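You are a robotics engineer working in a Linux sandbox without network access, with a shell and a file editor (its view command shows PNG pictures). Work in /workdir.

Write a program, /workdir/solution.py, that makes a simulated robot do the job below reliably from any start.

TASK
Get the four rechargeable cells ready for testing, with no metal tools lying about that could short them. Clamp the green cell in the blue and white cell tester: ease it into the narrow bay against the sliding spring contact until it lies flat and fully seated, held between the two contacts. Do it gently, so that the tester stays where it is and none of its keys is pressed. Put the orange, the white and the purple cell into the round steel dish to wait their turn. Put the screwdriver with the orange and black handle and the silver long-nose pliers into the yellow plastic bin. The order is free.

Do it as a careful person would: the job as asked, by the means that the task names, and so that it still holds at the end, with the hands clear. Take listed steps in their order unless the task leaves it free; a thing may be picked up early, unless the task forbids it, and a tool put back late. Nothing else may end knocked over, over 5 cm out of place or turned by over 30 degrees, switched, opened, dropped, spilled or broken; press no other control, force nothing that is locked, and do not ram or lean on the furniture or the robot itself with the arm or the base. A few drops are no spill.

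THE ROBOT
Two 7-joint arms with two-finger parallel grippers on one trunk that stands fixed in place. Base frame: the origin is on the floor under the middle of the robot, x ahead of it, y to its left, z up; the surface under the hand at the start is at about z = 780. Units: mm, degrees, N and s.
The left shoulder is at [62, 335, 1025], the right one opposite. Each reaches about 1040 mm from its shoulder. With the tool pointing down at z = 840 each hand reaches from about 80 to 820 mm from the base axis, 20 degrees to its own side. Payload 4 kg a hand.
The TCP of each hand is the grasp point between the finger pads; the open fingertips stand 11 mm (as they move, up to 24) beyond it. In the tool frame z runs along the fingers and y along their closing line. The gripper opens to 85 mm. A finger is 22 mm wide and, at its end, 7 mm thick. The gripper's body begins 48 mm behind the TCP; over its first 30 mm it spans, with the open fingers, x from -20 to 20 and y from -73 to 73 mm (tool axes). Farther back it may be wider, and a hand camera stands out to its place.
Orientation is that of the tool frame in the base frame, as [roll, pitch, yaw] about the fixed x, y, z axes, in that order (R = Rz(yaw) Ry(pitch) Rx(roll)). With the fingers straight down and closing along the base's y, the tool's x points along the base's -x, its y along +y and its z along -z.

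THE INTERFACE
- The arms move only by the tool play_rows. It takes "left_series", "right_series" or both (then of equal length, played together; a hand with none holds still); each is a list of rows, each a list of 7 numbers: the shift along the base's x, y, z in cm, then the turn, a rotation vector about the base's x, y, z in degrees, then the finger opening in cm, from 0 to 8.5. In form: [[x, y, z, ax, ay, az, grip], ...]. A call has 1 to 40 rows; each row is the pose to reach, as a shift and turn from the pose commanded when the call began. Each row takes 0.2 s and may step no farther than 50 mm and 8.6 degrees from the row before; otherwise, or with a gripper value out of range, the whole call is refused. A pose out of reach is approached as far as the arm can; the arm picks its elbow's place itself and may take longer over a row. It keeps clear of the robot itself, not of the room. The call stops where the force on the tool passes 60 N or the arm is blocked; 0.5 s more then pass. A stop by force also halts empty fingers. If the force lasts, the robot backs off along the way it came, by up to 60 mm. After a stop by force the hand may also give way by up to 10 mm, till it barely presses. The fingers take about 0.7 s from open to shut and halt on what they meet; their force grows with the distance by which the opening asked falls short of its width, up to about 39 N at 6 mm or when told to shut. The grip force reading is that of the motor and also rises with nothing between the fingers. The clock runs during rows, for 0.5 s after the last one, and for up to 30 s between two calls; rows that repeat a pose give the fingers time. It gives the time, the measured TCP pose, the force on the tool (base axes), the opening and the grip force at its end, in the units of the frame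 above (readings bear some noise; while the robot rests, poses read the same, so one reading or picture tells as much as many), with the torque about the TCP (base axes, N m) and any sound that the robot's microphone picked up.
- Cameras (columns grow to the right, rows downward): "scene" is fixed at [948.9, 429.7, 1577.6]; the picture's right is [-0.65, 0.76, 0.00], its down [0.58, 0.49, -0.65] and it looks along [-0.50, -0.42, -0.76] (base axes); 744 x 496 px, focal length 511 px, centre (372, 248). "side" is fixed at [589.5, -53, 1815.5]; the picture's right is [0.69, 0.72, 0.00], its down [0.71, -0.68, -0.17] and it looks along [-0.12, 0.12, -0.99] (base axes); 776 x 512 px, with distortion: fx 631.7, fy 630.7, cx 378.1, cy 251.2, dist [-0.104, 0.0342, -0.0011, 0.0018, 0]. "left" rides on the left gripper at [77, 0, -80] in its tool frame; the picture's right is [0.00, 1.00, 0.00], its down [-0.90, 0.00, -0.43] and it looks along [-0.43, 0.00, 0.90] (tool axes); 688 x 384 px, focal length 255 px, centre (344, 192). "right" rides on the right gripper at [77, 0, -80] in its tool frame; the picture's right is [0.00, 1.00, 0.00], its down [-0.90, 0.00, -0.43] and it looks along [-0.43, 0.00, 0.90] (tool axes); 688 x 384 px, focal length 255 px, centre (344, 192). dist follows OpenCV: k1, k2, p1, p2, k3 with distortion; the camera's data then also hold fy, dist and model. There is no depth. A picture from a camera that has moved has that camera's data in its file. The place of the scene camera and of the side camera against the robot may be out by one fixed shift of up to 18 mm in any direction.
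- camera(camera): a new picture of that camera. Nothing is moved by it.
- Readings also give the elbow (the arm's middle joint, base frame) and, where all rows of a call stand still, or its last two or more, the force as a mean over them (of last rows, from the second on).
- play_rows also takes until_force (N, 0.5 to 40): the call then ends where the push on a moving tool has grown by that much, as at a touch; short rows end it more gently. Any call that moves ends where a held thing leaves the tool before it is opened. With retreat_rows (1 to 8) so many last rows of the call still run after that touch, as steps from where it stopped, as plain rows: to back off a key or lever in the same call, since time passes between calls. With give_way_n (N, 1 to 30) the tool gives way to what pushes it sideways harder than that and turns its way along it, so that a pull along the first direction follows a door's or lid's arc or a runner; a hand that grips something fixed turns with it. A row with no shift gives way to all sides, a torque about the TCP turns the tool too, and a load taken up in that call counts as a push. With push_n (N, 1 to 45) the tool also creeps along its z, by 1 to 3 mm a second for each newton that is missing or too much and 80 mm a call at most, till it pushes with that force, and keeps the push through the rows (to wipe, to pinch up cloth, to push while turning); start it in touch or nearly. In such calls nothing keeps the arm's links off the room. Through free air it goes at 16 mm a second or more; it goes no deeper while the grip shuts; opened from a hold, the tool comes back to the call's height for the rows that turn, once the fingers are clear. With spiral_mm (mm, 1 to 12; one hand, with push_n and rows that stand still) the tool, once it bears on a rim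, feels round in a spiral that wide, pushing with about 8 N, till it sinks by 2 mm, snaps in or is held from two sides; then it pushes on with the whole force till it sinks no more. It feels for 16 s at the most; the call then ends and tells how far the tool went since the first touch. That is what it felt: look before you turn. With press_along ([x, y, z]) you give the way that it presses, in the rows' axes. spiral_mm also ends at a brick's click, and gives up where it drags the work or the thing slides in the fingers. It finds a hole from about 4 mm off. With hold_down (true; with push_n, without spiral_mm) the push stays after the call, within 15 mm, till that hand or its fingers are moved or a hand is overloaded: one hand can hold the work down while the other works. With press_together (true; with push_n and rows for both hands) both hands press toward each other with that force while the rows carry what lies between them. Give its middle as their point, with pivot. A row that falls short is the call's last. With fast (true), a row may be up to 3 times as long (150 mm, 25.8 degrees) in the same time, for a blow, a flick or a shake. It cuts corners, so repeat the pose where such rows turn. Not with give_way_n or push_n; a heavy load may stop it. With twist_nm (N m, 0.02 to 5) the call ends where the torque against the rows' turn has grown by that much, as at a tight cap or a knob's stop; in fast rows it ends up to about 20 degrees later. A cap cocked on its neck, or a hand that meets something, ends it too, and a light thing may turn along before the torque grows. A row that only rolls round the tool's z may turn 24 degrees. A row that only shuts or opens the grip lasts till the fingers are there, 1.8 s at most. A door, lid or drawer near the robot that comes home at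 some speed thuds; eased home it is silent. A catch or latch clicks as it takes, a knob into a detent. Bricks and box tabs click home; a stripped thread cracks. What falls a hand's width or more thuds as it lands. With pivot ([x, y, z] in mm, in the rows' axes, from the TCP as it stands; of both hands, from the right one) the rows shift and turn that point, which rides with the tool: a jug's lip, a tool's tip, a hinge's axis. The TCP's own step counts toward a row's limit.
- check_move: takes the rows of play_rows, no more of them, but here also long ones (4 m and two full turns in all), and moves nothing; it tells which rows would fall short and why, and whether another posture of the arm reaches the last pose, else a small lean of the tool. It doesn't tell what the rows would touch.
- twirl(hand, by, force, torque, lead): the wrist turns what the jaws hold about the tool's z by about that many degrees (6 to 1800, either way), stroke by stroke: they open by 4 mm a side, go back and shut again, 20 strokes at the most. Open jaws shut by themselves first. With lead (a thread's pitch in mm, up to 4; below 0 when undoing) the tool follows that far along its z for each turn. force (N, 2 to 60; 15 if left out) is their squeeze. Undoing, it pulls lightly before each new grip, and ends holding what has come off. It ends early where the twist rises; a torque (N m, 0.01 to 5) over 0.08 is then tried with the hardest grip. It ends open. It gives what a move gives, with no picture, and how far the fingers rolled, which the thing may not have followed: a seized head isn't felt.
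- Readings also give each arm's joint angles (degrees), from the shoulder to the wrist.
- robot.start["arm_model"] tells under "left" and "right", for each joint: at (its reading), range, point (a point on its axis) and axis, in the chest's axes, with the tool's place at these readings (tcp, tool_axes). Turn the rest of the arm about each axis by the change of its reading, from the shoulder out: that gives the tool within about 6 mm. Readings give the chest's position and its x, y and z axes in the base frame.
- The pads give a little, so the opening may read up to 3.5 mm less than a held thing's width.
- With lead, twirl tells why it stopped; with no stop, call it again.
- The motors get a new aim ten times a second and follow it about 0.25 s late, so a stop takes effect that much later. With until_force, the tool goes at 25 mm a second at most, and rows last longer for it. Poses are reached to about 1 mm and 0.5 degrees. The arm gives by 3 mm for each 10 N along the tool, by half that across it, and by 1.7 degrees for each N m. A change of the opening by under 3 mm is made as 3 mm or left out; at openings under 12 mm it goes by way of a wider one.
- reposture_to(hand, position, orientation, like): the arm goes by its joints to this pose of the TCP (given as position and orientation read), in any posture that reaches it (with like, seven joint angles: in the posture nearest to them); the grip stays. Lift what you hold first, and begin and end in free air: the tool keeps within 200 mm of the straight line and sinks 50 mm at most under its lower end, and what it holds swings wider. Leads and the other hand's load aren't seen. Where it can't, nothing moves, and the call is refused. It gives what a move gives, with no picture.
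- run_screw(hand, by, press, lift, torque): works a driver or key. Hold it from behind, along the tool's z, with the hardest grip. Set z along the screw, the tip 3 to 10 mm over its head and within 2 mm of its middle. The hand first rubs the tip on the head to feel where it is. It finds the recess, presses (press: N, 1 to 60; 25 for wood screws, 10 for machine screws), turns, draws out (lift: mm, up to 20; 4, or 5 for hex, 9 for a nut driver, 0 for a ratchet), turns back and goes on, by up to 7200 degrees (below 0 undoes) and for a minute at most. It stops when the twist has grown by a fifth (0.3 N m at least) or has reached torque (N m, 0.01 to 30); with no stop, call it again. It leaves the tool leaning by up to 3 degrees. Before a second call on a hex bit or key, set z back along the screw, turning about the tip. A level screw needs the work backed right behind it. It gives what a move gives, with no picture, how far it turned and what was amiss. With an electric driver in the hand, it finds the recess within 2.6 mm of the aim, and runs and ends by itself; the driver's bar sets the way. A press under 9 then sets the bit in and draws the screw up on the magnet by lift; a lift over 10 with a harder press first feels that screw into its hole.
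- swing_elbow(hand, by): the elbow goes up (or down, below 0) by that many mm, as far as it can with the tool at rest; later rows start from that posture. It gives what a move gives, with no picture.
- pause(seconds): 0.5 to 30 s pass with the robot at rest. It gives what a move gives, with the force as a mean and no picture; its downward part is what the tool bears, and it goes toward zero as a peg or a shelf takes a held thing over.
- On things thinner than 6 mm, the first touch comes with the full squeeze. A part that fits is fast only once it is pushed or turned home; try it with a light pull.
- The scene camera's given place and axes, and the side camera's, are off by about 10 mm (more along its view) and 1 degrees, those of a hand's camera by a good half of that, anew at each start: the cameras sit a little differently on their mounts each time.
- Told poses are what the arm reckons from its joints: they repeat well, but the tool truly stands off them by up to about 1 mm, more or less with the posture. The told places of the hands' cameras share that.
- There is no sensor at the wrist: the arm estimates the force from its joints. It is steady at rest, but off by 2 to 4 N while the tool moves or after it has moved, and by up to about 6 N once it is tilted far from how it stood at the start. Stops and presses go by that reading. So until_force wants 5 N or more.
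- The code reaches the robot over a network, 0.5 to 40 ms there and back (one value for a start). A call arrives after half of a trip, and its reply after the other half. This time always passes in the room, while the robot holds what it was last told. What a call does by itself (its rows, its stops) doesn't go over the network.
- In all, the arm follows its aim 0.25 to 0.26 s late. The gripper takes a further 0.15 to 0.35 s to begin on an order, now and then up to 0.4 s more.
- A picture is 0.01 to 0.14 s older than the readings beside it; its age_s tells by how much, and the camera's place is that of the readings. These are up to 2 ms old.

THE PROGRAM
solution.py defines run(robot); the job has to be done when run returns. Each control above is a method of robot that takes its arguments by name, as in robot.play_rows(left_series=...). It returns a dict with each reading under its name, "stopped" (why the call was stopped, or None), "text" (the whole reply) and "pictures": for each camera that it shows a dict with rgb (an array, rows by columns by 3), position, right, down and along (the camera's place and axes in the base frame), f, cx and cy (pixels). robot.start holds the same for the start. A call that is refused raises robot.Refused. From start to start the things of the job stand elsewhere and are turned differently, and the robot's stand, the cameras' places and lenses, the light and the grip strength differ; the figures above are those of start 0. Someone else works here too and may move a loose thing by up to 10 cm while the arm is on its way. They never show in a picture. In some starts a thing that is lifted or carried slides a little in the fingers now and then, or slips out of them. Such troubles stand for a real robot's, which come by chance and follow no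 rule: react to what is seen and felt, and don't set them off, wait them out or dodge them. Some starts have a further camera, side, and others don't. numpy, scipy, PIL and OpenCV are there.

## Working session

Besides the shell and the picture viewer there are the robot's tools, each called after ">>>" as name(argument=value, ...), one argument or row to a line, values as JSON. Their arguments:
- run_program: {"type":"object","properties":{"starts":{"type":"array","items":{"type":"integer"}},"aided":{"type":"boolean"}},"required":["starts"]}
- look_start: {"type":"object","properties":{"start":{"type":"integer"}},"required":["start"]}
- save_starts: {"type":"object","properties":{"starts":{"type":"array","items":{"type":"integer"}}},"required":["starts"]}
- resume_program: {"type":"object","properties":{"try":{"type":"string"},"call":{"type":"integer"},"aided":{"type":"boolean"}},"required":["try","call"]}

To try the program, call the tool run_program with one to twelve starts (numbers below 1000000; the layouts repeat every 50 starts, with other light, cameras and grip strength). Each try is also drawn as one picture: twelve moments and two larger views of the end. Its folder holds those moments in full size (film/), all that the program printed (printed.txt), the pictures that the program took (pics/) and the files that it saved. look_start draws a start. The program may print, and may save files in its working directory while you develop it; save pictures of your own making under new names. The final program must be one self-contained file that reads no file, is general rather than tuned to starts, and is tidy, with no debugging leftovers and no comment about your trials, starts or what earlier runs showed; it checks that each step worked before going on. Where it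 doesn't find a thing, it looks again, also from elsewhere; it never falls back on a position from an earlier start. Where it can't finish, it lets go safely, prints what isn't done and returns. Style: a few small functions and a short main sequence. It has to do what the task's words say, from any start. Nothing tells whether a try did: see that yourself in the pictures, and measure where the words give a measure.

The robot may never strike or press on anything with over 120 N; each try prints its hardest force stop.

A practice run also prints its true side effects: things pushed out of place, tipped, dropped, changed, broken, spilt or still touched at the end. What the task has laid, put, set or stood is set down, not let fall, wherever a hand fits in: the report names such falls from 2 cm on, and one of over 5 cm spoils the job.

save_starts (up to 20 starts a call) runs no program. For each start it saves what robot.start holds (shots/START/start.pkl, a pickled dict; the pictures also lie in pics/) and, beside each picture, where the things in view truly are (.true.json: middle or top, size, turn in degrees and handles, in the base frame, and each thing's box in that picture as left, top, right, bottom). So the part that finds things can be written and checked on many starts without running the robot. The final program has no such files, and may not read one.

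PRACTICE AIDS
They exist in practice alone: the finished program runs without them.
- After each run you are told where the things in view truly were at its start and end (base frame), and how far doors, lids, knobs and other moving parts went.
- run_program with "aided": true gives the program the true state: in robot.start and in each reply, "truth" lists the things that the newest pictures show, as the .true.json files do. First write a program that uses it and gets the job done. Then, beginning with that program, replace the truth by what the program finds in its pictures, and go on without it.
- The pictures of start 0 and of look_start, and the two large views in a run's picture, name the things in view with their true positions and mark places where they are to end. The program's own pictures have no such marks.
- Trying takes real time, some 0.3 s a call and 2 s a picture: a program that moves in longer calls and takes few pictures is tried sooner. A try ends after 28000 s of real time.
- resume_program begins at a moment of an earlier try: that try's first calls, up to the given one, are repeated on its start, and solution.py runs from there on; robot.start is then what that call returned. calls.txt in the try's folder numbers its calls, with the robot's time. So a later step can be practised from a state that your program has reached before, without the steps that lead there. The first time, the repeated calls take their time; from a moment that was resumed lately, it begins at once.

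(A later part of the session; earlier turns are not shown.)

>>> run_program(
  starts=[403,422,431,444,413,407],
)

```text
start 403: the program ran to its end; ended at 557 s after 223 calls; force stops 0; side effects: none; picture: runs/068_start403/film.png
truly, at the start (base frame, mm): green rechargeable cell middle [322.0, -60.0, 787.0], turned 115.0 degrees; cell tester bay top [464.0, -207.0, 798.0], turned -78.0 degrees; orange rechargeable cell middle [287.0, -126.0, 787.0], turned 176.0 degrees; steel parts dish middle [582.0, 98.0, 801.0], turned 163.0 degrees; white rechargeable cell middle [668.0, -159.0, 787.0], turned 98.0 degrees; purple rechargeable cell middle [420.0, -110.0, 787.0], turned -90.0 degrees; cross screwdriver middle [535.0, -44.0, 795.0], turned -174.0 degrees; hardware bin middle [334.0, 123.0, 842.0], turned -91.0 degrees; long-nose pliers middle [760.0, 40.0, 783.0], turned 0.0 degrees; tester off button middle [458.0, -229.0, 800.0], slid to -0.0 (shut 0.0, open 2.0); tester zero button middle [470.0, -226.0, 800.0], slid to -0.0 (shut 0.0, open 2.0); tester hold button middle [482.0, -225.0, 800.0], slid to -0.0 (shut 0.0, open 2.0); tester test button middle [495.0, -223.0, 800.0], slid to -0.0 (shut 0.0, open 2.0); tester on button middle [509.0, -221.0, 800.0], slid to -0.0 (shut 0.0, open 2.0); shielding bag with spare parts middle [406.0, -230.0, 786.0], turned -90.0 degrees; blue and white cell tester middle [505.0, -210.0, 795.0], turned -90.0 degrees
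truly, at the end (base frame, mm): green rechargeable cell middle [464.0, -207.0, 805.0], turned 102.0 degrees; cell tester bay top [464.0, -207.0, 798.0], turned -78.0 degrees; orange rechargeable cell middle [569.0, 65.0, 801.0], turned 38.0 degrees; steel parts dish middle [582.0, 98.0, 801.0], turned 163.0 degrees; white rechargeable cell middle [559.0, 115.0, 801.0], turned 38.0 degrees; purple rechargeable cell middle [609.0, 83.0, 801.0], turned -143.0 degrees; cross screwdriver middle [333.0, 148.0, 800.0], turned 21.0 degrees; hardware bin middle [334.0, 123.0, 842.0], turned -91.0 degrees; long-nose pliers middle [350.0, 140.0, 787.0], turned 86.0 degrees; black link wire middle [320.0, -556.0, 846.0]; red link wire middle [328.0, -560.0, 849.0]; red link wire middle [331.0, -549.0, 846.0]; black link wire middle [334.0, -561.0, 839.0]; yellow control board middle [273.0, -550.0, 815.0], turned -90.0 degrees; sensor wire middle [397.0, -482.0, 835.0]; fan wire middle [366.0, -580.0, 839.0]
truly, parts that move: tester off button slides from 0 (shut) to 2 (open) mm: -0 at the start, -0 to -0 on the way, -0 at the end; tester zero button slides from 0 (shut) to 2 (open) mm: -0 at the start, -0 to -0 on the way, -0 at the end; tester hold button slides from 0 (shut) to 2 (open) mm: -0 at the start, -0 to -0 on the way, -0 at the end; tester test button slides from 0 (shut) to 2 (open) mm: -0 at the start, -0 to -0 on the way, -0 at the end; tester on button slides from 0 (shut) to 2 (open) mm: -0 at the start, -0 to -0 on the way, -0 at the end; pliers handle turns from 0 (shut) to 28 (open) degrees: -0 at the start, -0 to 0.1 on the way, 0 at the end; mains fan rotor turns from 0 (shut) to 360 (open) degrees: -0 at the start, -0 to -0 on the way, -0 at the end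; tester spring contact slides from 0 (shut) to 4 (open) mm: -0 at the start, -0 to 0.5 on the way, 0.5 at the end

start 422: the program ran to its end; ended at 544 s after 223 calls; force stops 0; side effects: none; picture: runs/068_start422/film.png
truly, at the start (base frame, mm): green rechargeable cell middle [320.0, -47.0, 787.0], turned 90.0 degrees; cell tester bay top [464.0, -157.0, 798.0], turned -78.0 degrees; orange rechargeable cell middle [310.0, -80.0, 787.0], turned -90.0 degrees; steel parts dish middle [620.0, 160.0, 801.0], turned -90.0 degrees; white rechargeable cell middle [651.0, -114.0, 787.0], turned 77.0 degrees; purple rechargeable cell middle [437.0, -71.0, 787.0], turned -151.0 degrees; cross screwdriver middle [491.0, -2.0, 795.0], turned 5.0 degrees; hardware bin middle [385.0, 165.0, 842.0], turned -90.0 degrees; long-nose pliers middle [776.0, 104.0, 783.0], turned -164.0 degrees; inlet wire middle [364.0, -293.0, 817.0]; tester off button middle [458.0, -179.0, 800.0], slid to -0.0 (shut 0.0, open 2.0); mains fan rotor middle [323.0, -253.0, 800.0], turned to -0.0 degrees (shut 0.0, open 360.0); tester zero button middle [470.0, -176.0, 800.0], slid to -0.0 (shut 0.0, open 2.0); shielding bag with spare parts middle [406.0, -179.0, 786.0], turned -90.0 degrees; earth wire middle [375.0, -283.0, 806.0]; tester hold button middle [482.0, -175.0, 800.0], slid to -0.0 (shut 0.0, open 2.0)
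truly, at the end (base frame, mm): green rechargeable cell middle [464.0, -156.0, 805.0], turned 102.0 degrees; cell tester bay top [463.0, -157.0, 798.0], turned -78.0 degrees; orange rechargeable cell middle [652.0, 169.0, 801.0], turned -33.0 degrees; steel parts dish middle [620.0, 160.0, 801.0], turned -90.0 degrees; white rechargeable cell middle [605.0, 132.0, 801.0], turned 147.0 degrees; purple rechargeable cell middle [614.0, 193.0, 801.0], turned -13.0 degrees; cross screwdriver middle [384.0, 187.0, 806.0], turned 20.0 degrees; hardware bin middle [385.0, 165.0, 842.0], turned -90.0 degrees; long-nose pliers middle [361.0, 177.0, 787.0], turned -103.0 degrees; red link wire middle [328.0, -510.0, 849.0]; black link wire middle [320.0, -506.0, 846.0]; red link wire middle [331.0, -499.0, 846.0]; black link wire middle [334.0, -511.0, 839.0]; yellow control board middle [273.0, -500.0, 815.0], turned -90.0 degrees; fan wire middle [366.0, -530.0, 839.0]; sensor wire middle [397.0, -432.0, 835.0]
truly, parts that move: tester off button slides from 0 (shut) to 2 (open) mm: -0 at the start, -0 to -0 on the way, -0 at the end; mains fan rotor turns from 0 (shut) to 360 (open) degrees: -0 at the start, -0 to -0 on the way, -0 at the end; tester zero button slides from 0 (shut) to 2 (open) mm: -0 at the start, -0 to -0 on the way, -0 at the end; tester hold button slides from 0 (shut) to 2 (open) mm: -0 at the start, -0 to -0 on the way, -0 at the end; pliers handle turns from 0 (shut) to 28 (open) degrees: -0 at the start, -0 to 0.4 on the way, 0.4 at the end; tester on button slides from 0 (shut) to 2 (open) mm: -0 at the start, -0 to -0 on the way, -0 at the end; tester test button slides from 0 (shut) to 2 (open) mm: -0 at the start, -0 to -0 on the way, -0 at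 the end; tester spring contact slides from 0 (shut) to 4 (open) mm: -0 at the start, -0 to 0.5 on the way, 0.5 at the end

start 431: the program ran to its end; ended at 569 s after 221 calls; force stops 0; side effects: none; picture: runs/068_start431/film.png
truly, at the start (base frame, mm): green rechargeable cell middle [323.0, -61.0, 787.0], turned 47.0 degrees; cell tester bay top [464.0, -207.0, 798.0], turned -78.0 degrees; orange rechargeable cell middle [359.0, -147.0, 787.0], turned -115.0 degrees; steel parts dish middle [620.0, 110.0, 801.0], turned -90.0 degrees; white rechargeable cell middle [577.0, -135.0, 787.0], turned 95.0 degrees; purple rechargeable cell middle [420.0, -110.0, 787.0], turned -90.0 degrees; cross screwdriver middle [580.0, -40.0, 795.0], turned -10.0 degrees; hardware bin middle [385.0, 115.0, 842.0], turned -90.0 degrees; long-nose pliers middle [770.0, 17.0, 783.0], turned 168.0 degrees; tester off button middle [458.0, -229.0, 800.0], slid to -0.0 (shut 0.0, open 2.0); tester zero button middle [470.0, -226.0, 800.0], slid to -0.0 (shut 0.0, open 2.0); mains fan rotor middle [323.0, -303.0, 800.0], turned to -0.0 degrees (shut 0.0, open 360.0); shielding bag with spare parts middle [406.0, -230.0, 786.0], turned -90.0 degrees; inlet wire middle [364.0, -343.0, 817.0]; tester hold button middle [482.0, -225.0, 800.0], slid to -0.0 (shut 0.0, open 2.0); earth wire middle [375.0, -333.0, 806.0]
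truly, at the end (base frame, mm): green rechargeable cell middle [464.0, -206.0, 805.0], turned 102.0 degrees; cell tester bay top [463.0, -208.0, 798.0], turned -78.0 degrees; orange rechargeable cell middle [636.0, 84.0, 801.0], turned -15.0 degrees; steel parts dish middle [620.0, 110.0, 801.0], turned -90.0 degrees; white rechargeable cell middle [583.0, 97.0, 801.0], turned 46.0 degrees; purple rechargeable cell middle [627.0, 138.0, 801.0], turned 145.0 degrees; cross screwdriver middle [365.0, 124.0, 800.0], turned 149.0 degrees; hardware bin middle [385.0, 115.0, 842.0], turned -90.0 degrees; long-nose pliers middle [367.0, 136.0, 787.0], turned -82.0 degrees; black link wire middle [320.0, -556.0, 846.0]; red link wire middle [328.0, -560.0, 849.0]; red link wire middle [331.0, -549.0, 846.0]; black link wire middle [334.0, -561.0, 839.0]; yellow control board middle [273.0, -550.0, 815.0], turned -90.0 degrees; sensor wire middle [397.0, -482.0, 835.0]; fan wire middle [366.0, -580.0, 839.0]
truly, parts that move: tester off button slides from 0 (shut) to 2 (open) mm: -0 at the start, -0 to -0 on the way, -0 at the end; tester zero button slides from 0 (shut) to 2 (open) mm: -0 at the start, -0 to -0 on the way, -0 at the end; mains fan rotor turns from 0 (shut) to 360 (open) degrees: -0 at the start, -0 to -0 on the way, -0 at the end; tester hold button slides from 0 (shut) to 2 (open) mm: -0 at the start, -0 to -0 on the way, -0 at the end; pliers handle turns from 0 (shut) to 28 (open) degrees: -0 at the start, -0 to 0.1 on the way, 0.1 at the end; tester test button slides from 0 (shut) to 2 (open) mm: -0 at the start, -0 to -0 on the way, -0 at the end; tester on button slides from 0 (shut) to 2 (open) mm: -0 at the start, -0 to -0 on the way, -0 at the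 end; tester spring contact slides from 0 (shut) to 4 (open) mm: -0 at the start, -0 to 0.6 on the way, 0.5 at the end

start 444: the program ran to its end; ended at 594 s after 236 calls; force stops 0; side effects: none; picture: runs/068_start444/film.png
truly, at the start (base frame, mm): green rechargeable cell middle [383.0, -60.0, 787.0], turned -71.0 degrees; cell tester bay top [464.0, -207.0, 798.0], turned -78.0 degrees; orange rechargeable cell middle [347.0, -118.0, 787.0], turned 159.0 degrees; steel parts dish middle [620.0, 110.0, 801.0], turned -90.0 degrees; white rechargeable cell middle [663.0, -138.0, 787.0], turned -143.0 degrees; purple rechargeable cell middle [420.0, -110.0, 787.0], turned -90.0 degrees; cross screwdriver middle [580.0, -40.0, 795.0], turned -10.0 degrees; hardware bin middle [385.0, 115.0, 842.0], turned -90.0 degrees; long-nose pliers middle [766.0, 14.0, 783.0], turned -155.0 degrees; tester off button middle [458.0, -229.0, 800.0], slid to -0.0 (shut 0.0, open 2.0); tester zero button middle [470.0, -226.0, 800.0], slid to -0.0 (shut 0.0, open 2.0); shielding bag with spare parts middle [406.0, -230.0, 786.0], turned -90.0 degrees; mains fan rotor middle [323.0, -303.0, 800.0], turned to -0.0 degrees (shut 0.0, open 360.0); inlet wire middle [364.0, -343.0, 817.0]; tester hold button middle [482.0, -225.0, 800.0], slid to -0.0 (shut 0.0, open 2.0); tester test button middle [495.0, -223.0, 800.0], slid to -0.0 (shut 0.0, open 2.0)
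truly, at the end (base frame, mm): green rechargeable cell middle [465.0, -206.0, 805.0], turned -78.0 degrees; cell tester bay top [465.0, -207.0, 798.0], turned -78.0 degrees; orange rechargeable cell middle [590.0, 88.0, 801.0], turned 6.0 degrees; steel parts dish middle [620.0, 110.0, 801.0], turned -90.0 degrees; white rechargeable cell middle [632.0, 76.0, 801.0], turned 166.0 degrees; purple rechargeable cell middle [615.0, 144.0, 801.0], turned -13.0 degrees; cross screwdriver middle [366.0, 124.0, 800.0], turned 149.0 degrees; hardware bin middle [385.0, 115.0, 842.0], turned -90.0 degrees; long-nose pliers middle [371.0, 133.0, 787.0], turned -93.0 degrees; black link wire middle [320.0, -556.0, 846.0]; red link wire middle [328.0, -560.0, 849.0]; red link wire middle [331.0, -549.0, 846.0]; black link wire middle [334.0, -561.0, 839.0]; yellow control board middle [273.0, -550.0, 815.0], turned -90.0 degrees; sensor wire middle [397.0, -482.0, 835.0]; fan wire middle [366.0, -580.0, 839.0]
truly, parts that move: tester off button slides from 0 (shut) to 2 (open) mm: -0 at the start, -0 to -0 on the way, -0 at the end; tester zero button slides from 0 (shut) to 2 (open) mm: -0 at the start, -0 to -0 on the way, -0 at the end; mains fan rotor turns from 0 (shut) to 360 (open) degrees: -0 at the start, -0 to -0 on the way, -0 at the end; tester hold button slides from 0 (shut) to 2 (open) mm: -0 at the start, -0 to -0 on the way, -0 at the end; tester test button slides from 0 (shut) to 2 (open) mm: -0 at the start, -0 to -0 on the way, -0 at the end; pliers handle turns from 0 (shut) to 28 (open) degrees: -0 at the start, -0 to 0.2 on the way, 0 at the end; tester on button slides from 0 (shut) to 2 (open) mm: -0 at the start, -0 to -0 on the way, -0 at the end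; tester spring contact slides from 0 (shut) to 4 (open) mm: -0 at the start, -0 to 0.5 on the way, 0.5 at the end
screwdriver: the fingers did not take it
screwdriver: the screwdriver moved

start 413: the program ran to its end; ended at 601 s after 241 calls; force stops 0; side effects: none; picture: runs/068_start413/film.png
truly, at the start (base frame, mm): green rechargeable cell middle [376.0, 28.0, 787.0], turned -139.0 degrees; cell tester bay top [514.0, -157.0, 798.0], turned -78.0 degrees; orange rechargeable cell middle [346.0, -85.0, 787.0], turned -109.0 degrees; steel parts dish middle [670.0, 160.0, 801.0], turned -90.0 degrees; white rechargeable cell middle [700.0, -100.0, 787.0], turned -90.0 degrees; purple rechargeable cell middle [508.0, -47.0, 787.0], turned -177.0 degrees; cross screwdriver middle [615.0, 30.0, 795.0], turned 177.0 degrees; hardware bin middle [435.0, 165.0, 842.0], turned -90.0 degrees; long-nose pliers middle [810.0, 174.0, 783.0], turned 9.0 degrees; inlet wire middle [414.0, -293.0, 817.0]; tester off button middle [508.0, -179.0, 800.0], slid to -0.0 (shut 0.0, open 2.0); tester zero button middle [520.0, -176.0, 800.0], slid to -0.0 (shut 0.0, open 2.0); earth wire middle [425.0, -283.0, 806.0]; mains fan rotor middle [373.0, -253.0, 800.0], turned to -0.0 degrees (shut 0.0, open 360.0); tester hold button middle [532.0, -175.0, 800.0], slid to -0.0 (shut 0.0, open 2.0); shielding bag with spare parts middle [456.0, -180.0, 786.0], turned -90.0 degrees
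truly, at the end (base frame, mm): green rechargeable cell middle [514.0, -157.0, 805.0], turned -78.0 degrees; cell tester bay top [513.0, -157.0, 798.0], turned -78.0 degrees; orange rechargeable cell middle [643.0, 179.0, 801.0], turned -74.0 degrees; steel parts dish middle [670.0, 160.0, 801.0], turned -90.0 degrees; white rechargeable cell middle [682.0, 134.0, 801.0], turned 46.0 degrees; purple rechargeable cell middle [695.0, 167.0, 801.0], turned 106.0 degrees; cross screwdriver middle [440.0, 180.0, 803.0], turned 19.0 degrees; hardware bin middle [435.0, 165.0, 842.0], turned -90.0 degrees; long-nose pliers middle [412.0, 182.0, 787.0], turned 87.0 degrees; black link wire middle [370.0, -506.0, 846.0]; red link wire middle [378.0, -510.0, 849.0]; red link wire middle [381.0, -499.0, 846.0]; yellow control board middle [323.0, -500.0, 815.0], turned -90.0 degrees; black link wire middle [384.0, -511.0, 839.0]; fan wire middle [416.0, -530.0, 839.0]; black aluminium charger case middle [331.0, -485.0, 802.0], turned -90.0 degrees
truly, parts that move: tester off button slides from 0 (shut) to 2 (open) mm: -0 at the start, -0 to -0 on the way, -0 at the end; tester zero button slides from 0 (shut) to 2 (open) mm: -0 at the start, -0 to -0 on the way, -0 at the end; mains fan rotor turns from 0 (shut) to 360 (open) degrees: -0 at the start, -0 to -0 on the way, -0 at the end; tester hold button slides from 0 (shut) to 2 (open) mm: -0 at the start, -0 to -0 on the way, -0 at the end; pliers handle turns from 0 (shut) to 28 (open) degrees: -0 at the start, -0 to -0 on the way, 0 at the end; tester on button slides from 0 (shut) to 2 (open) mm: -0 at the start, -0 to -0 on the way, -0 at the end; tester test button slides from 0 (shut) to 2 (open) mm: -0 at the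 start, -0 to -0 on the way, -0 at the end; tester spring contact slides from 0 (shut) to 4 (open) mm: -0 at the start, -0 to 0.8 on the way, 0.5 at the end

start 407: the program ran to its end; ended at 548 s after 224 calls; force stops 0; side effects: none; picture: runs/068_start407/film.png
truly, at the start (base frame, mm): green rechargeable cell middle [340.0, 20.0, 787.0], turned 156.0 degrees; cell tester bay top [464.0, -107.0, 798.0], turned -78.0 degrees; orange rechargeable cell middle [344.0, -49.0, 787.0], turned -10.0 degrees; steel parts dish middle [613.0, 231.0, 801.0], turned 96.0 degrees; white rechargeable cell middle [653.0, -36.0, 787.0], turned 34.0 degrees; purple rechargeable cell middle [420.0, -10.0, 787.0], turned -90.0 degrees; cross screwdriver middle [614.0, 28.0, 795.0], turned -177.0 degrees; hardware bin middle [374.0, 202.0, 842.0], turned 105.0 degrees; long-nose pliers middle [831.0, 228.0, 783.0], turned -74.0 degrees; inlet wire middle [364.0, -243.0, 817.0]; earth wire middle [375.0, -233.0, 806.0]; tester off button middle [458.0, -129.0, 800.0], slid to -0.0 (shut 0.0, open 2.0); tester zero button middle [470.0, -126.0, 800.0], slid to -0.0 (shut 0.0, open 2.0); brown live wire middle [362.0, -246.0, 806.0]; tester hold button middle [482.0, -125.0, 800.0], slid to -0.0 (shut 0.0, open 2.0); tester test button middle [495.0, -123.0, 800.0], slid to -0.0 (shut 0.0, open 2.0)
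truly, at the end (base frame, mm): green rechargeable cell middle [465.0, -107.0, 805.0], turned 102.0 degrees; cell tester bay top [464.0, -108.0, 798.0], turned -78.0 degrees; orange rechargeable cell middle [632.0, 266.0, 801.0], turned 35.0 degrees; steel parts dish middle [613.0, 231.0, 801.0], turned 96.0 degrees; white rechargeable cell middle [634.0, 214.0, 801.0], turned 56.0 degrees; purple rechargeable cell middle [585.0, 256.0, 801.0], turned 15.0 degrees; cross screwdriver middle [364.0, 232.0, 799.0], turned -177.0 degrees; hardware bin middle [374.0, 202.0, 842.0], turned 105.0 degrees; long-nose pliers middle [405.0, 172.0, 787.0], turned -97.0 degrees; red link wire middle [328.0, -460.0, 849.0]; black link wire middle [320.0, -456.0, 846.0]; red link wire middle [331.0, -449.0, 846.0]; black link wire middle [334.0, -461.0, 839.0]; fan wire middle [366.0, -480.0, 839.0]; yellow control board middle [273.0, -450.0, 815.0], turned -90.0 degrees; red meter wire middle [375.0, -486.0, 835.0]
truly, parts that move: tester off button slides from 0 (shut) to 2 (open) mm: -0 at the start, -0 to -0 on the way, -0 at the end; tester zero button slides from 0 (shut) to 2 (open) mm: -0 at the start, -0 to -0 on the way, -0 at the end; tester hold button slides from 0 (shut) to 2 (open) mm: -0 at the start, -0 to -0 on the way, -0 at the end; tester test button slides from 0 (shut) to 2 (open) mm: -0 at the start, -0 to -0 on the way, -0 at the end; alcohol spray trigger turns from 0 (shut) to 20 (open) degrees: -0 at the start, -0 to -0 on the way, -0 at the end; mains fan rotor turns from 0 (shut) to 360 (open) degrees: -0 at the start, -0 to -0 on the way, -0 at the end; tester on button slides from 0 (shut) to 2 (open) mm: -0 at the start, -0 to -0 on the way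, -0 at the end; tester spring contact slides from 0 (shut) to 4 (open) mm: -0 at the start, -0 to 0.4 on the way, 0.4 at the end
```

View /workdir/runs/068_start444/film.png

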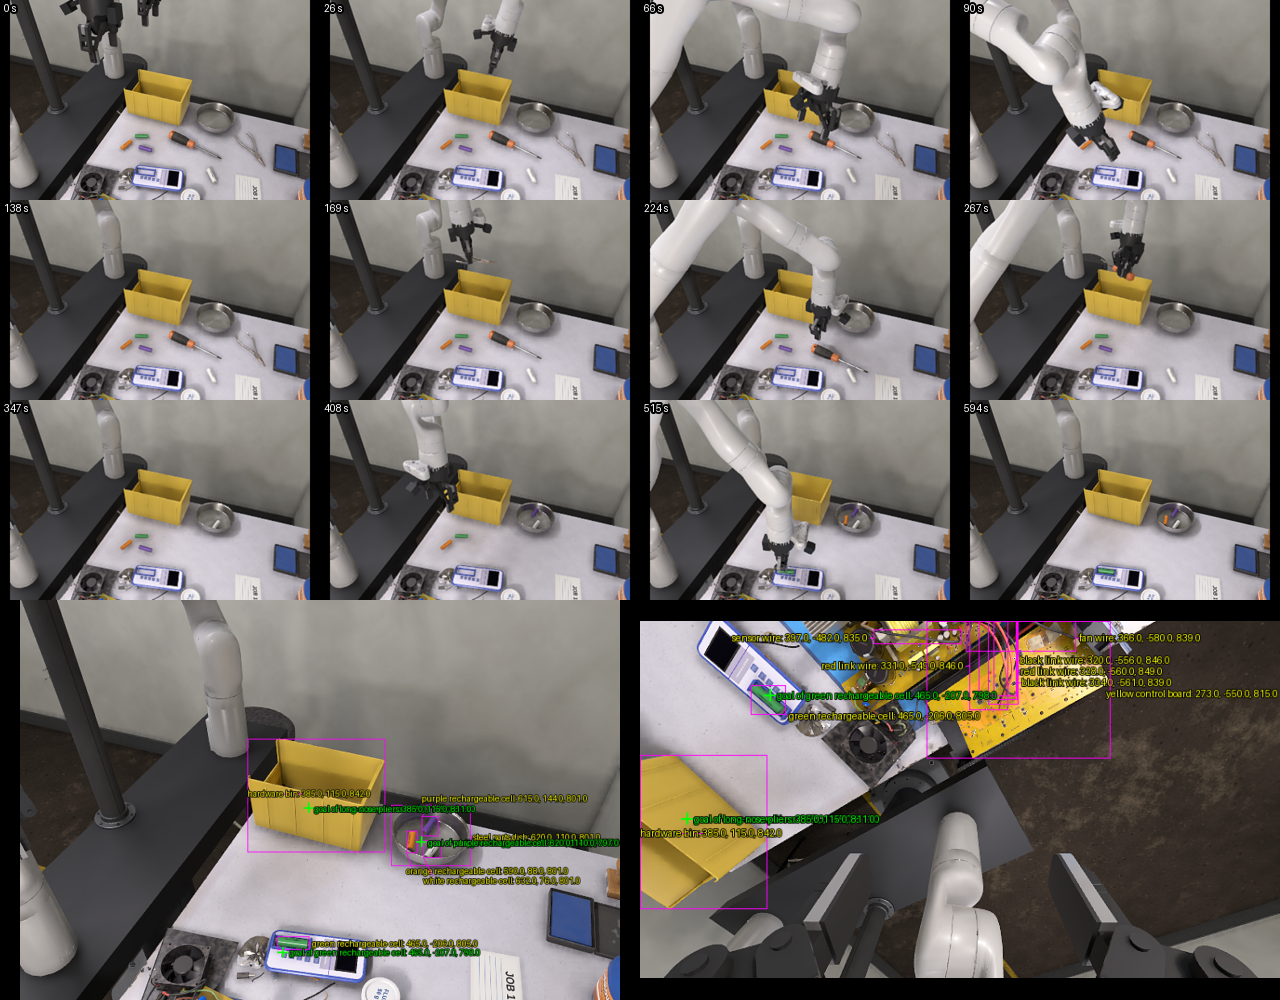

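>>> run_program(
  starts=[1501,2510,3516,4519,5525,6528,7534,8539],
)

```text
start 1501: the program ran to its end; ended at 583 s after 229 calls; force stops 0; side effects: none; picture: runs/069_start1501/film.png
truly, at the start (base frame, mm): green rechargeable cell middle [359.0, 25.0, 787.0], turned 89.0 degrees; cell tester bay top [464.0, -157.0, 798.0], turned -78.0 degrees; orange rechargeable cell middle [321.0, -81.0, 787.0], turned 17.0 degrees; steel parts dish middle [614.0, 184.0, 801.0], turned 3.0 degrees; white rechargeable cell middle [621.0, -87.0, 787.0], turned -95.0 degrees; purple rechargeable cell middle [420.0, -60.0, 787.0], turned -90.0 degrees; cross screwdriver middle [528.0, 18.0, 795.0], turned -23.0 degrees; hardware bin middle [385.0, 165.0, 842.0], turned -90.0 degrees; long-nose pliers middle [763.0, 154.0, 783.0], turned 10.0 degrees; inlet wire middle [364.0, -293.0, 817.0]; tester off button middle [458.0, -179.0, 800.0], slid to -0.0 (shut 0.0, open 2.0); tester zero button middle [470.0, -176.0, 800.0], slid to -0.0 (shut 0.0, open 2.0); earth wire middle [375.0, -283.0, 806.0]; tester hold button middle [482.0, -175.0, 800.0], slid to -0.0 (shut 0.0, open 2.0); tester test button middle [495.0, -173.0, 800.0], slid to -0.0 (shut 0.0, open 2.0); brown live wire middle [362.0, -296.0, 806.0]
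truly, at the end (base frame, mm): green rechargeable cell middle [464.0, -157.0, 805.0], turned 102.0 degrees; cell tester bay top [463.0, -157.0, 798.0], turned -78.0 degrees; orange rechargeable cell middle [683.0, 121.0, 801.0], turned -177.0 degrees; steel parts dish middle [662.0, 96.0, 801.0], turned 3.0 degrees; white rechargeable cell middle [624.0, 99.0, 801.0], turned 44.0 degrees; purple rechargeable cell middle [684.0, 76.0, 801.0], turned 63.0 degrees; cross screwdriver middle [376.0, 169.0, 801.0], turned 150.0 degrees; hardware bin middle [385.0, 165.0, 842.0], turned -90.0 degrees; long-nose pliers middle [366.0, 184.0, 787.0], turned -84.0 degrees; red link wire middle [328.0, -510.0, 849.0]; black link wire middle [320.0, -506.0, 846.0]; red link wire middle [331.0, -499.0, 846.0]; black link wire middle [334.0, -511.0, 839.0]; yellow control board middle [273.0, -500.0, 815.0], turned -90.0 degrees; fan wire middle [366.0, -530.0, 839.0]; sensor wire middle [397.0, -432.0, 835.0]
truly, parts that move: tester off button slides from 0 (shut) to 2 (open) mm: -0 at the start, -0 to -0 on the way, -0 at the end; tester zero button slides from 0 (shut) to 2 (open) mm: -0 at the start, -0 to -0 on the way, -0 at the end; tester hold button slides from 0 (shut) to 2 (open) mm: -0 at the start, -0 to -0 on the way, -0 at the end; tester test button slides from 0 (shut) to 2 (open) mm: -0 at the start, -0 to -0 on the way, -0 at the end; pliers handle turns from 0 (shut) to 28 (open) degrees: -0 at the start, -0 to 0.8 on the way, 0.1 at the end; mains fan rotor turns from 0 (shut) to 360 (open) degrees: -0 at the start, -0 to -0 on the way, -0 at the end; tester on button slides from 0 (shut) to 2 (open) mm: -0 at the start, -0 to -0 on the way, -0 at the end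; tester spring contact slides from 0 (shut) to 4 (open) mm: -0 at the start, -0 to 0.4 on the way, 0.4 at the end
pliers: the dish moved

start 2510: the program ran to its end; ended at 568 s after 227 calls; force stops 0; side effects: none; picture: runs/069_start2510/film.png
truly, at the start (base frame, mm): green rechargeable cell middle [317.0, -34.0, 787.0], turned 155.0 degrees; cell tester bay top [464.0, -157.0, 798.0], turned -78.0 degrees; orange rechargeable cell middle [340.0, -96.0, 787.0], turned -138.0 degrees; steel parts dish middle [620.0, 160.0, 801.0], turned -90.0 degrees; white rechargeable cell middle [646.0, -113.0, 787.0], turned 76.0 degrees; purple rechargeable cell middle [446.0, -59.0, 787.0], turned -19.0 degrees; cross screwdriver middle [580.0, 10.0, 795.0], turned -10.0 degrees; hardware bin middle [383.0, 175.0, 842.0], turned 87.0 degrees; long-nose pliers middle [770.0, 31.0, 783.0], turned 180.0 degrees; inlet wire middle [364.0, -293.0, 817.0]; mains fan rotor middle [323.0, -253.0, 800.0], turned to -0.0 degrees (shut 0.0, open 360.0); earth wire middle [375.0, -283.0, 806.0]; brown live wire middle [362.0, -296.0, 806.0]; black mains panel middle [317.0, -257.0, 799.0], turned -90.0 degrees; tester off button middle [458.0, -179.0, 800.0], slid to -0.0 (shut 0.0, open 2.0); shielding bag with spare parts middle [406.0, -180.0, 786.0], turned -90.0 degrees
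truly, at the end (base frame, mm): green rechargeable cell middle [464.0, -157.0, 805.0], turned 102.0 degrees; cell tester bay top [464.0, -157.0, 798.0], turned -78.0 degrees; orange rechargeable cell middle [638.0, 128.0, 801.0], turned -109.0 degrees; steel parts dish middle [620.0, 160.0, 801.0], turned -90.0 degrees; white rechargeable cell middle [596.0, 142.0, 801.0], turned 150.0 degrees; purple rechargeable cell middle [642.0, 176.0, 801.0], turned -70.0 degrees; cross screwdriver middle [389.0, 187.0, 801.0], turned 148.0 degrees; hardware bin middle [383.0, 175.0, 842.0], turned 87.0 degrees; long-nose pliers middle [391.0, 198.0, 787.0], turned -93.0 degrees; red link wire middle [328.0, -510.0, 849.0]; black link wire middle [320.0, -506.0, 846.0]; red link wire middle [331.0, -499.0, 846.0]; black link wire middle [334.0, -511.0, 839.0]; yellow control board middle [273.0, -500.0, 815.0], turned -90.0 degrees; fan wire middle [366.0, -530.0, 839.0]; sensor wire middle [397.0, -432.0, 835.0]
truly, parts that move: mains fan rotor turns from 0 (shut) to 360 (open) degrees: -0 at the start, -0 to -0 on the way, -0 at the end; tester off button slides from 0 (shut) to 2 (open) mm: -0 at the start, -0 to -0 on the way, -0 at the end; pliers handle turns from 0 (shut) to 28 (open) degrees: -0 at the start, -0 to 2.2 on the way, 2 at the end; tester zero button slides from 0 (shut) to 2 (open) mm: -0 at the start, -0 to -0 on the way, -0 at the end; tester hold button slides from 0 (shut) to 2 (open) mm: -0 at the start, -0 to -0 on the way, -0 at the end; tester on button slides from 0 (shut) to 2 (open) mm: -0 at the start, -0 to -0 on the way, -0 at the end; tester test button slides from 0 (shut) to 2 (open) mm: -0 at the start, -0 to -0 on the way, -0 at the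 end; tester spring contact slides from 0 (shut) to 4 (open) mm: -0 at the start, -0 to 0.6 on the way, 0.5 at the end
pliers: it has slid in the fingers

start 3516: the program ran to its end; ended at 561 s after 224 calls; force stops 0; side effects: none; picture: runs/069_start3516/film.png
truly, at the start (base frame, mm): green rechargeable cell middle [267.0, 20.0, 787.0], turned 140.0 degrees; cell tester bay top [414.0, -157.0, 798.0], turned -78.0 degrees; orange rechargeable cell middle [285.0, -75.0, 787.0], turned 176.0 degrees; steel parts dish middle [562.0, 169.0, 801.0], turned -39.0 degrees; white rechargeable cell middle [611.0, -99.0, 787.0], turned -165.0 degrees; purple rechargeable cell middle [389.0, -69.0, 787.0], turned 126.0 degrees; cross screwdriver middle [530.0, 10.0, 795.0], turned -10.0 degrees; hardware bin middle [305.0, 166.0, 842.0], turned -74.0 degrees; long-nose pliers middle [734.0, 71.0, 783.0], turned 10.0 degrees; tester off button middle [408.0, -179.0, 800.0], slid to -0.0 (shut 0.0, open 2.0); tester zero button middle [420.0, -176.0, 800.0], slid to -0.0 (shut 0.0, open 2.0); inlet wire middle [314.0, -293.0, 817.0]; tester hold button middle [432.0, -175.0, 800.0], slid to -0.0 (shut 0.0, open 2.0); tester test button middle [445.0, -173.0, 800.0], slid to -0.0 (shut 0.0, open 2.0); earth wire middle [325.0, -283.0, 806.0]; shielding bag with spare parts middle [356.0, -180.0, 786.0], turned -90.0 degrees
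truly, at the end (base frame, mm): green rechargeable cell middle [415.0, -157.0, 805.0], turned 102.0 degrees; cell tester bay top [414.0, -158.0, 798.0], turned -78.0 degrees; orange rechargeable cell middle [584.0, 185.0, 801.0], turned -165.0 degrees; steel parts dish middle [562.0, 169.0, 801.0], turned -39.0 degrees; white rechargeable cell middle [563.0, 138.0, 801.0], turned 156.0 degrees; purple rechargeable cell middle [555.0, 205.0, 801.0], turned -24.0 degrees; cross screwdriver middle [304.0, 157.0, 805.0], turned -14.0 degrees; hardware bin middle [305.0, 166.0, 842.0], turned -74.0 degrees; long-nose pliers middle [291.0, 144.0, 787.0], turned -76.0 degrees; red link wire middle [278.0, -510.0, 849.0]; black link wire middle [270.0, -506.0, 846.0]; red link wire middle [281.0, -499.0, 846.0]; black link wire middle [284.0, -511.0, 839.0]; fan wire middle [316.0, -530.0, 839.0]; sensor wire middle [347.0, -432.0, 835.0]; red meter wire middle [325.0, -536.0, 835.0]
truly, parts that move: tester off button slides from 0 (shut) to 2 (open) mm: -0 at the start, -0 to -0 on the way, -0 at the end; tester zero button slides from 0 (shut) to 2 (open) mm: -0 at the start, -0 to -0 on the way, -0 at the end; tester hold button slides from 0 (shut) to 2 (open) mm: -0 at the start, -0 to -0 on the way, -0 at the end; tester test button slides from 0 (shut) to 2 (open) mm: -0 at the start, -0 to -0 on the way, -0 at the end; alcohol spray trigger turns from 0 (shut) to 20 (open) degrees: -0 at the start, -0 to -0 on the way, -0 at the end; pliers handle turns from 0 (shut) to 28 (open) degrees: -0 at the start, -0 to -0 on the way, 0 at the end; tester on button slides from 0 (shut) to 2 (open) mm: -0 at the start, -0 to -0 on the way, -0 at the end; tester spring contact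 slides from 0 (shut) to 4 (open) mm: -0 at the start, -0 to 0.4 on the way, 0.4 at the end

start 4519: the program ran to its end; ended at 554 s after 224 calls; force stops 0; side effects: none; picture: runs/069_start4519/film.png
truly, at the start (base frame, mm): green rechargeable cell middle [296.0, 24.0, 787.0], turned -175.0 degrees; cell tester bay top [414.0, -107.0, 798.0], turned -78.0 degrees; orange rechargeable cell middle [260.0, -30.0, 787.0], turned -90.0 degrees; steel parts dish middle [570.0, 210.0, 801.0], turned -90.0 degrees; white rechargeable cell middle [604.0, -65.0, 787.0], turned 114.0 degrees; purple rechargeable cell middle [370.0, -10.0, 787.0], turned -90.0 degrees; cross screwdriver middle [530.0, 60.0, 795.0], turned -10.0 degrees; hardware bin middle [335.0, 215.0, 842.0], turned -90.0 degrees; long-nose pliers middle [714.0, 191.0, 783.0], turned -171.0 degrees; tester off button middle [408.0, -129.0, 800.0], slid to -0.0 (shut 0.0, open 2.0); tester zero button middle [420.0, -126.0, 800.0], slid to -0.0 (shut 0.0, open 2.0); tester hold button middle [432.0, -125.0, 800.0], slid to -0.0 (shut 0.0, open 2.0); tester test button middle [445.0, -123.0, 800.0], slid to -0.0 (shut 0.0, open 2.0); tester on button middle [459.0, -121.0, 800.0], slid to -0.0 (shut 0.0, open 2.0); inlet wire middle [314.0, -243.0, 817.0]; shielding bag with spare parts middle [356.0, -130.0, 786.0], turned -90.0 degrees
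truly, at the end (base frame, mm): green rechargeable cell middle [415.0, -107.0, 805.0], turned 102.0 degrees; cell tester bay top [414.0, -107.0, 798.0], turned -78.0 degrees; orange rechargeable cell middle [582.0, 235.0, 801.0], turned 88.0 degrees; steel parts dish middle [570.0, 210.0, 801.0], turned -90.0 degrees; white rechargeable cell middle [545.0, 191.0, 801.0], turned 148.0 degrees; purple rechargeable cell middle [578.0, 182.0, 801.0], turned -172.0 degrees; cross screwdriver middle [334.0, 236.0, 806.0], turned 20.0 degrees; hardware bin middle [335.0, 215.0, 842.0], turned -90.0 degrees; long-nose pliers middle [310.0, 213.0, 787.0], turned -122.0 degrees; red link wire middle [278.0, -460.0, 849.0]; black link wire middle [270.0, -456.0, 846.0]; red link wire middle [281.0, -449.0, 846.0]; black link wire middle [284.0, -461.0, 839.0]; fan wire middle [316.0, -480.0, 839.0]; red meter wire middle [325.0, -486.0, 835.0]; black meter wire middle [328.0, -487.0, 834.0]
truly, parts that move: tester off button slides from 0 (shut) to 2 (open) mm: -0 at the start, -0 to -0 on the way, -0 at the end; tester zero button slides from 0 (shut) to 2 (open) mm: -0 at the start, -0 to -0 on the way, -0 at the end; tester hold button slides from 0 (shut) to 2 (open) mm: -0 at the start, -0 to -0 on the way, -0 at the end; tester test button slides from 0 (shut) to 2 (open) mm: -0 at the start, -0 to -0 on the way, -0 at the end; tester on button slides from 0 (shut) to 2 (open) mm: -0 at the start, -0 to -0 on the way, -0 at the end; alcohol spray trigger turns from 0 (shut) to 20 (open) degrees: -0 at the start, -0 to -0 on the way, -0 at the end; pliers handle turns from 0 (shut) to 28 (open) degrees: -0 at the start, -0 to -0 on the way, 0 at the end; mains fan rotor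 turns from 0 (shut) to 360 (open) degrees: -0 at the start, -0 to -0 on the way, -0 at the end

start 5525: the program ran to its end; ended at 551 s after 224 calls; force stops 0; side effects: none; picture: runs/069_start5525/film.png
truly, at the start (base frame, mm): green rechargeable cell middle [313.0, -6.0, 787.0], turned -36.0 degrees; cell tester bay top [414.0, -157.0, 798.0], turned -78.0 degrees; orange rechargeable cell middle [302.0, -90.0, 787.0], turned -99.0 degrees; steel parts dish middle [570.0, 160.0, 801.0], turned -90.0 degrees; white rechargeable cell middle [599.0, -81.0, 787.0], turned 68.0 degrees; purple rechargeable cell middle [424.0, -66.0, 787.0], turned 60.0 degrees; cross screwdriver middle [530.0, 10.0, 795.0], turned -10.0 degrees; hardware bin middle [335.0, 165.0, 842.0], turned -90.0 degrees; long-nose pliers middle [743.0, 171.0, 783.0], turned 98.0 degrees; tester spring contact middle [390.0, -162.0, 804.0], slid to -0.0 (shut 0.0, open 4.0); inlet wire middle [314.0, -293.0, 817.0]; tester off button middle [408.0, -179.0, 800.0], slid to -0.0 (shut 0.0, open 2.0); tester zero button middle [420.0, -176.0, 800.0], slid to -0.0 (shut 0.0, open 2.0); tester hold button middle [432.0, -175.0, 800.0], slid to -0.0 (shut 0.0, open 2.0); earth wire middle [325.0, -283.0, 806.0]; tester test button middle [445.0, -173.0, 800.0], slid to -0.0 (shut 0.0, open 2.0)
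truly, at the end (base frame, mm): green rechargeable cell middle [415.0, -156.0, 805.0], turned -78.0 degrees; cell tester bay top [414.0, -157.0, 798.0], turned -78.0 degrees; orange rechargeable cell middle [595.0, 139.0, 801.0], turned -79.0 degrees; steel parts dish middle [570.0, 160.0, 801.0], turned -90.0 degrees; white rechargeable cell middle [548.0, 137.0, 801.0], turned 162.0 degrees; purple rechargeable cell middle [577.0, 191.0, 801.0], turned -38.0 degrees; cross screwdriver middle [332.0, 138.0, 799.0], turned -23.0 degrees; hardware bin middle [335.0, 165.0, 842.0], turned -90.0 degrees; long-nose pliers middle [354.0, 172.0, 787.0], turned 67.0 degrees; red link wire middle [278.0, -510.0, 849.0]; black link wire middle [270.0, -506.0, 846.0]; red link wire middle [281.0, -499.0, 846.0]; black link wire middle [284.0, -511.0, 839.0]; fan wire middle [316.0, -530.0, 839.0]; sensor wire middle [347.0, -432.0, 835.0]; red meter wire middle [325.0, -536.0, 835.0]
truly, parts that move: tester spring contact slides from 0 (shut) to 4 (open) mm: -0 at the start, -0 to 1.2 on the way, 0.5 at the end; tester off button slides from 0 (shut) to 2 (open) mm: -0 at the start, -0 to -0 on the way, -0 at the end; tester zero button slides from 0 (shut) to 2 (open) mm: -0 at the start, -0 to -0 on the way, -0 at the end; tester hold button slides from 0 (shut) to 2 (open) mm: -0 at the start, -0 to -0 on the way, -0 at the end; tester test button slides from 0 (shut) to 2 (open) mm: -0 at the start, -0 to -0 on the way, -0 at the end; pliers handle turns from 0 (shut) to 28 (open) degrees: -0 at the start, -0 to -0 on the way, -0 at the end; tester on button slides from 0 (shut) to 2 (open) mm: -0 at the start, -0 to -0 on the way, -0 at the end; mains fan rotor turns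 from 0 (shut) to 360 (open) degrees: -0 at the start, -0 to -0 on the way, -0 at the end

start 6528: the program ran to its end; ended at 560 s after 220 calls; force stops 0; side effects: none; picture: runs/069_start6528/film.png
truly, at the start (base frame, mm): green rechargeable cell middle [367.0, -58.0, 787.0], turned 20.0 degrees; cell tester bay top [514.0, -207.0, 798.0], turned -78.0 degrees; orange rechargeable cell middle [373.0, -151.0, 787.0], turned 177.0 degrees; steel parts dish middle [670.0, 110.0, 801.0], turned -90.0 degrees; white rechargeable cell middle [685.0, -162.0, 787.0], turned 28.0 degrees; purple rechargeable cell middle [515.0, -112.0, 787.0], turned -132.0 degrees; cross screwdriver middle [691.0, -29.0, 795.0], turned 2.0 degrees; hardware bin middle [434.0, 96.0, 842.0], turned -84.0 degrees; long-nose pliers middle [830.0, 89.0, 783.0], turned -13.0 degrees; inlet wire middle [414.0, -343.0, 817.0]; mains fan rotor middle [373.0, -303.0, 800.0], turned to -0.0 degrees (shut 0.0, open 360.0); earth wire middle [425.0, -333.0, 806.0]; tester off button middle [508.0, -229.0, 800.0], slid to -0.0 (shut 0.0, open 2.0); brown live wire middle [412.0, -346.0, 806.0]; tester zero button middle [520.0, -226.0, 800.0], slid to -0.0 (shut 0.0, open 2.0); shielding bag with spare parts middle [456.0, -230.0, 786.0], turned -90.0 degrees
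truly, at the end (base frame, mm): green rechargeable cell middle [513.0, -206.0, 805.0], turned 102.0 degrees; cell tester bay top [513.0, -207.0, 798.0], turned -78.0 degrees; orange rechargeable cell middle [679.0, 146.0, 801.0], turned -152.0 degrees; steel parts dish middle [670.0, 110.0, 801.0], turned -90.0 degrees; white rechargeable cell middle [670.0, 75.0, 801.0], turned -152.0 degrees; purple rechargeable cell middle [707.0, 111.0, 801.0], turned -51.0 degrees; cross screwdriver middle [446.0, 85.0, 803.0], turned -24.0 degrees; hardware bin middle [434.0, 97.0, 842.0], turned -84.0 degrees; long-nose pliers middle [481.0, 94.0, 787.0], turned -59.0 degrees; black link wire middle [370.0, -556.0, 846.0]; red link wire middle [378.0, -560.0, 849.0]; red link wire middle [381.0, -549.0, 846.0]; yellow control board middle [323.0, -550.0, 815.0], turned -90.0 degrees; black link wire middle [384.0, -561.0, 839.0]; sensor wire middle [447.0, -482.0, 835.0]; switch wire middle [368.0, -392.0, 800.0]
truly, parts that move: mains fan rotor turns from 0 (shut) to 360 (open) degrees: -0 at the start, -0 to -0 on the way, -0 at the end; tester off button slides from 0 (shut) to 2 (open) mm: -0 at the start, -0 to -0 on the way, -0 at the end; tester zero button slides from 0 (shut) to 2 (open) mm: -0 at the start, -0 to -0 on the way, -0 at the end; pliers handle turns from 0 (shut) to 28 (open) degrees: -0 at the start, -0 to 0.9 on the way, 0.7 at the end; tester spring contact slides from 0 (shut) to 4 (open) mm: -0 at the start, -0 to 0.5 on the way, 0.5 at the end; tester hold button slides from 0 (shut) to 2 (open) mm: -0 at the start, -0 to -0 on the way, -0 at the end; tester on button slides from 0 (shut) to 2 (open) mm: -0 at the start, -0 to -0 on the way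, -0 at the end; tester test button slides from 0 (shut) to 2 (open) mm: -0 at the start, -0 to -0 on the way, -0 at the end

start 7534: the program ran to its end; ended at 556 s after 223 calls; force stops 0; side effects: none; picture: runs/069_start7534/film.png
truly, at the start (base frame, mm): green rechargeable cell middle [324.0, 48.0, 787.0], turned -42.0 degrees; cell tester bay top [464.0, -107.0, 798.0], turned -78.0 degrees; orange rechargeable cell middle [299.0, -28.0, 787.0], turned -1.0 degrees; steel parts dish middle [625.0, 175.0, 801.0], turned -4.0 degrees; white rechargeable cell middle [650.0, -50.0, 787.0], turned -90.0 degrees; purple rechargeable cell middle [408.0, -10.0, 787.0], turned -41.0 degrees; cross screwdriver middle [562.0, 34.0, 795.0], turned 19.0 degrees; hardware bin middle [351.0, 216.0, 842.0], turned 72.0 degrees; long-nose pliers middle [760.0, 140.0, 783.0], turned 0.0 degrees; tester off button middle [458.0, -129.0, 800.0], slid to -0.0 (shut 0.0, open 2.0); inlet wire middle [364.0, -243.0, 817.0]; tester zero button middle [470.0, -126.0, 800.0], slid to -0.0 (shut 0.0, open 2.0); mains fan rotor middle [323.0, -203.0, 800.0], turned to -0.0 degrees (shut 0.0, open 360.0); shielding bag with spare parts middle [406.0, -130.0, 786.0], turned -90.0 degrees; earth wire middle [375.0, -233.0, 806.0]; tester hold button middle [482.0, -125.0, 800.0], slid to -0.0 (shut 0.0, open 2.0)
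truly, at the end (base frame, mm): green rechargeable cell middle [466.0, -107.0, 805.0], turned -79.0 degrees; cell tester bay top [465.0, -108.0, 798.0], turned -79.0 degrees; orange rechargeable cell middle [640.0, 152.0, 801.0], turned 175.0 degrees; steel parts dish middle [625.0, 175.0, 801.0], turned -4.0 degrees; white rechargeable cell middle [599.0, 182.0, 801.0], turned -125.0 degrees; purple rechargeable cell middle [636.0, 205.0, 801.0], turned -5.0 degrees; cross screwdriver middle [349.0, 189.0, 799.0], turned -38.0 degrees; hardware bin middle [351.0, 216.0, 842.0], turned 72.0 degrees; long-nose pliers middle [352.0, 261.0, 787.0], turned 52.0 degrees; red link wire middle [328.0, -460.0, 849.0]; black link wire middle [320.0, -456.0, 846.0]; red link wire middle [331.0, -449.0, 846.0]; black link wire middle [334.0, -461.0, 839.0]; fan wire middle [366.0, -480.0, 839.0]; yellow control board middle [273.0, -450.0, 815.0], turned -90.0 degrees; red meter wire middle [375.0, -486.0, 835.0]
truly, parts that move: tester off button slides from 0 (shut) to 2 (open) mm: -0 at the start, -0 to -0 on the way, -0 at the end; tester zero button slides from 0 (shut) to 2 (open) mm: -0 at the start, -0 to -0 on the way, -0 at the end; mains fan rotor turns from 0 (shut) to 360 (open) degrees: -0 at the start, -0 to -0 on the way, -0 at the end; tester hold button slides from 0 (shut) to 2 (open) mm: -0 at the start, -0 to -0 on the way, -0 at the end; pliers handle turns from 0 (shut) to 28 (open) degrees: -0 at the start, -0 to 1.5 on the way, 1.4 at the end; alcohol spray trigger turns from 0 (shut) to 20 (open) degrees: -0 at the start, -0 to -0 on the way, -0 at the end; tester on button slides from 0 (shut) to 2 (open) mm: -0 at the start, -0 to -0 on the way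, -0 at the end; tester test button slides from 0 (shut) to 2 (open) mm: -0 at the start, -0 to -0 on the way, -0 at the end

start 8539: the program ran to its end; ended at 553 s after 222 calls; force stops 0; side effects: none; picture: runs/069_start8539/film.png
truly, at the start (base frame, mm): green rechargeable cell middle [380.0, -40.0, 787.0], turned -90.0 degrees; cell tester bay top [514.0, -207.0, 798.0], turned -78.0 degrees; orange rechargeable cell middle [378.0, -116.0, 787.0], turned 32.0 degrees; steel parts dish middle [662.0, 91.0, 801.0], turned 72.0 degrees; white rechargeable cell middle [676.0, -154.0, 787.0], turned 158.0 degrees; purple rechargeable cell middle [470.0, -110.0, 787.0], turned -90.0 degrees; cross screwdriver middle [657.0, -58.0, 795.0], turned -3.0 degrees; hardware bin middle [389.0, 102.0, 842.0], turned -86.0 degrees; long-nose pliers middle [810.0, 40.0, 783.0], turned 0.0 degrees; mains fan rotor middle [373.0, -303.0, 800.0], turned to -0.0 degrees (shut 0.0, open 360.0); inlet wire middle [414.0, -343.0, 817.0]; shielding bag with spare parts middle [456.0, -230.0, 786.0], turned -90.0 degrees; tester off button middle [508.0, -229.0, 800.0], slid to -0.0 (shut 0.0, open 2.0); black mains panel middle [367.0, -307.0, 799.0], turned -90.0 degrees; earth wire middle [425.0, -333.0, 806.0]; tester zero button middle [520.0, -226.0, 800.0], slid to -0.0 (shut 0.0, open 2.0)
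truly, at the end (base frame, mm): green rechargeable cell middle [515.0, -206.0, 805.0], turned -79.0 degrees; cell tester bay top [515.0, -207.0, 798.0], turned -78.0 degrees; orange rechargeable cell middle [698.0, 106.0, 801.0], turned -24.0 degrees; steel parts dish middle [662.0, 91.0, 801.0], turned 72.0 degrees; white rechargeable cell middle [628.0, 90.0, 801.0], turned 56.0 degrees; purple rechargeable cell middle [686.0, 64.0, 801.0], turned -104.0 degrees; cross screwdriver middle [387.0, 122.0, 807.0], turned 24.0 degrees; hardware bin middle [389.0, 102.0, 842.0], turned -86.0 degrees; long-nose pliers middle [398.0, 133.0, 787.0], turned 92.0 degrees; black link wire middle [370.0, -556.0, 846.0]; red link wire middle [378.0, -560.0, 849.0]; red link wire middle [381.0, -549.0, 846.0]; yellow control board middle [323.0, -550.0, 815.0], turned -90.0 degrees; black link wire middle [384.0, -561.0, 839.0]; sensor wire middle [447.0, -482.0, 835.0]; switch wire middle [368.0, -392.0, 800.0]
truly, parts that move: mains fan rotor turns from 0 (shut) to 360 (open) degrees: -0 at the start, -0 to -0 on the way, -0 at the end; tester off button slides from 0 (shut) to 2 (open) mm: -0 at the start, -0 to -0 on the way, -0 at the end; tester zero button slides from 0 (shut) to 2 (open) mm: -0 at the start, -0 to -0 on the way, -0 at the end; pliers handle turns from 0 (shut) to 28 (open) degrees: -0 at the start, -0 to 0.4 on the way, 0.4 at the end; tester on button slides from 0 (shut) to 2 (open) mm: -0 at the start, -0 to -0 on the way, -0 at the end; tester test button slides from 0 (shut) to 2 (open) mm: -0 at the start, -0 to -0 on the way, -0 at the end; tester hold button slides from 0 (shut) to 2 (open) mm: -0 at the start, -0 to -0 on the way, -0 at the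 end; tester spring contact slides from 0 (shut) to 4 (open) mm: -0 at the start, -0 to 0.5 on the way, 0.5 at the end
```

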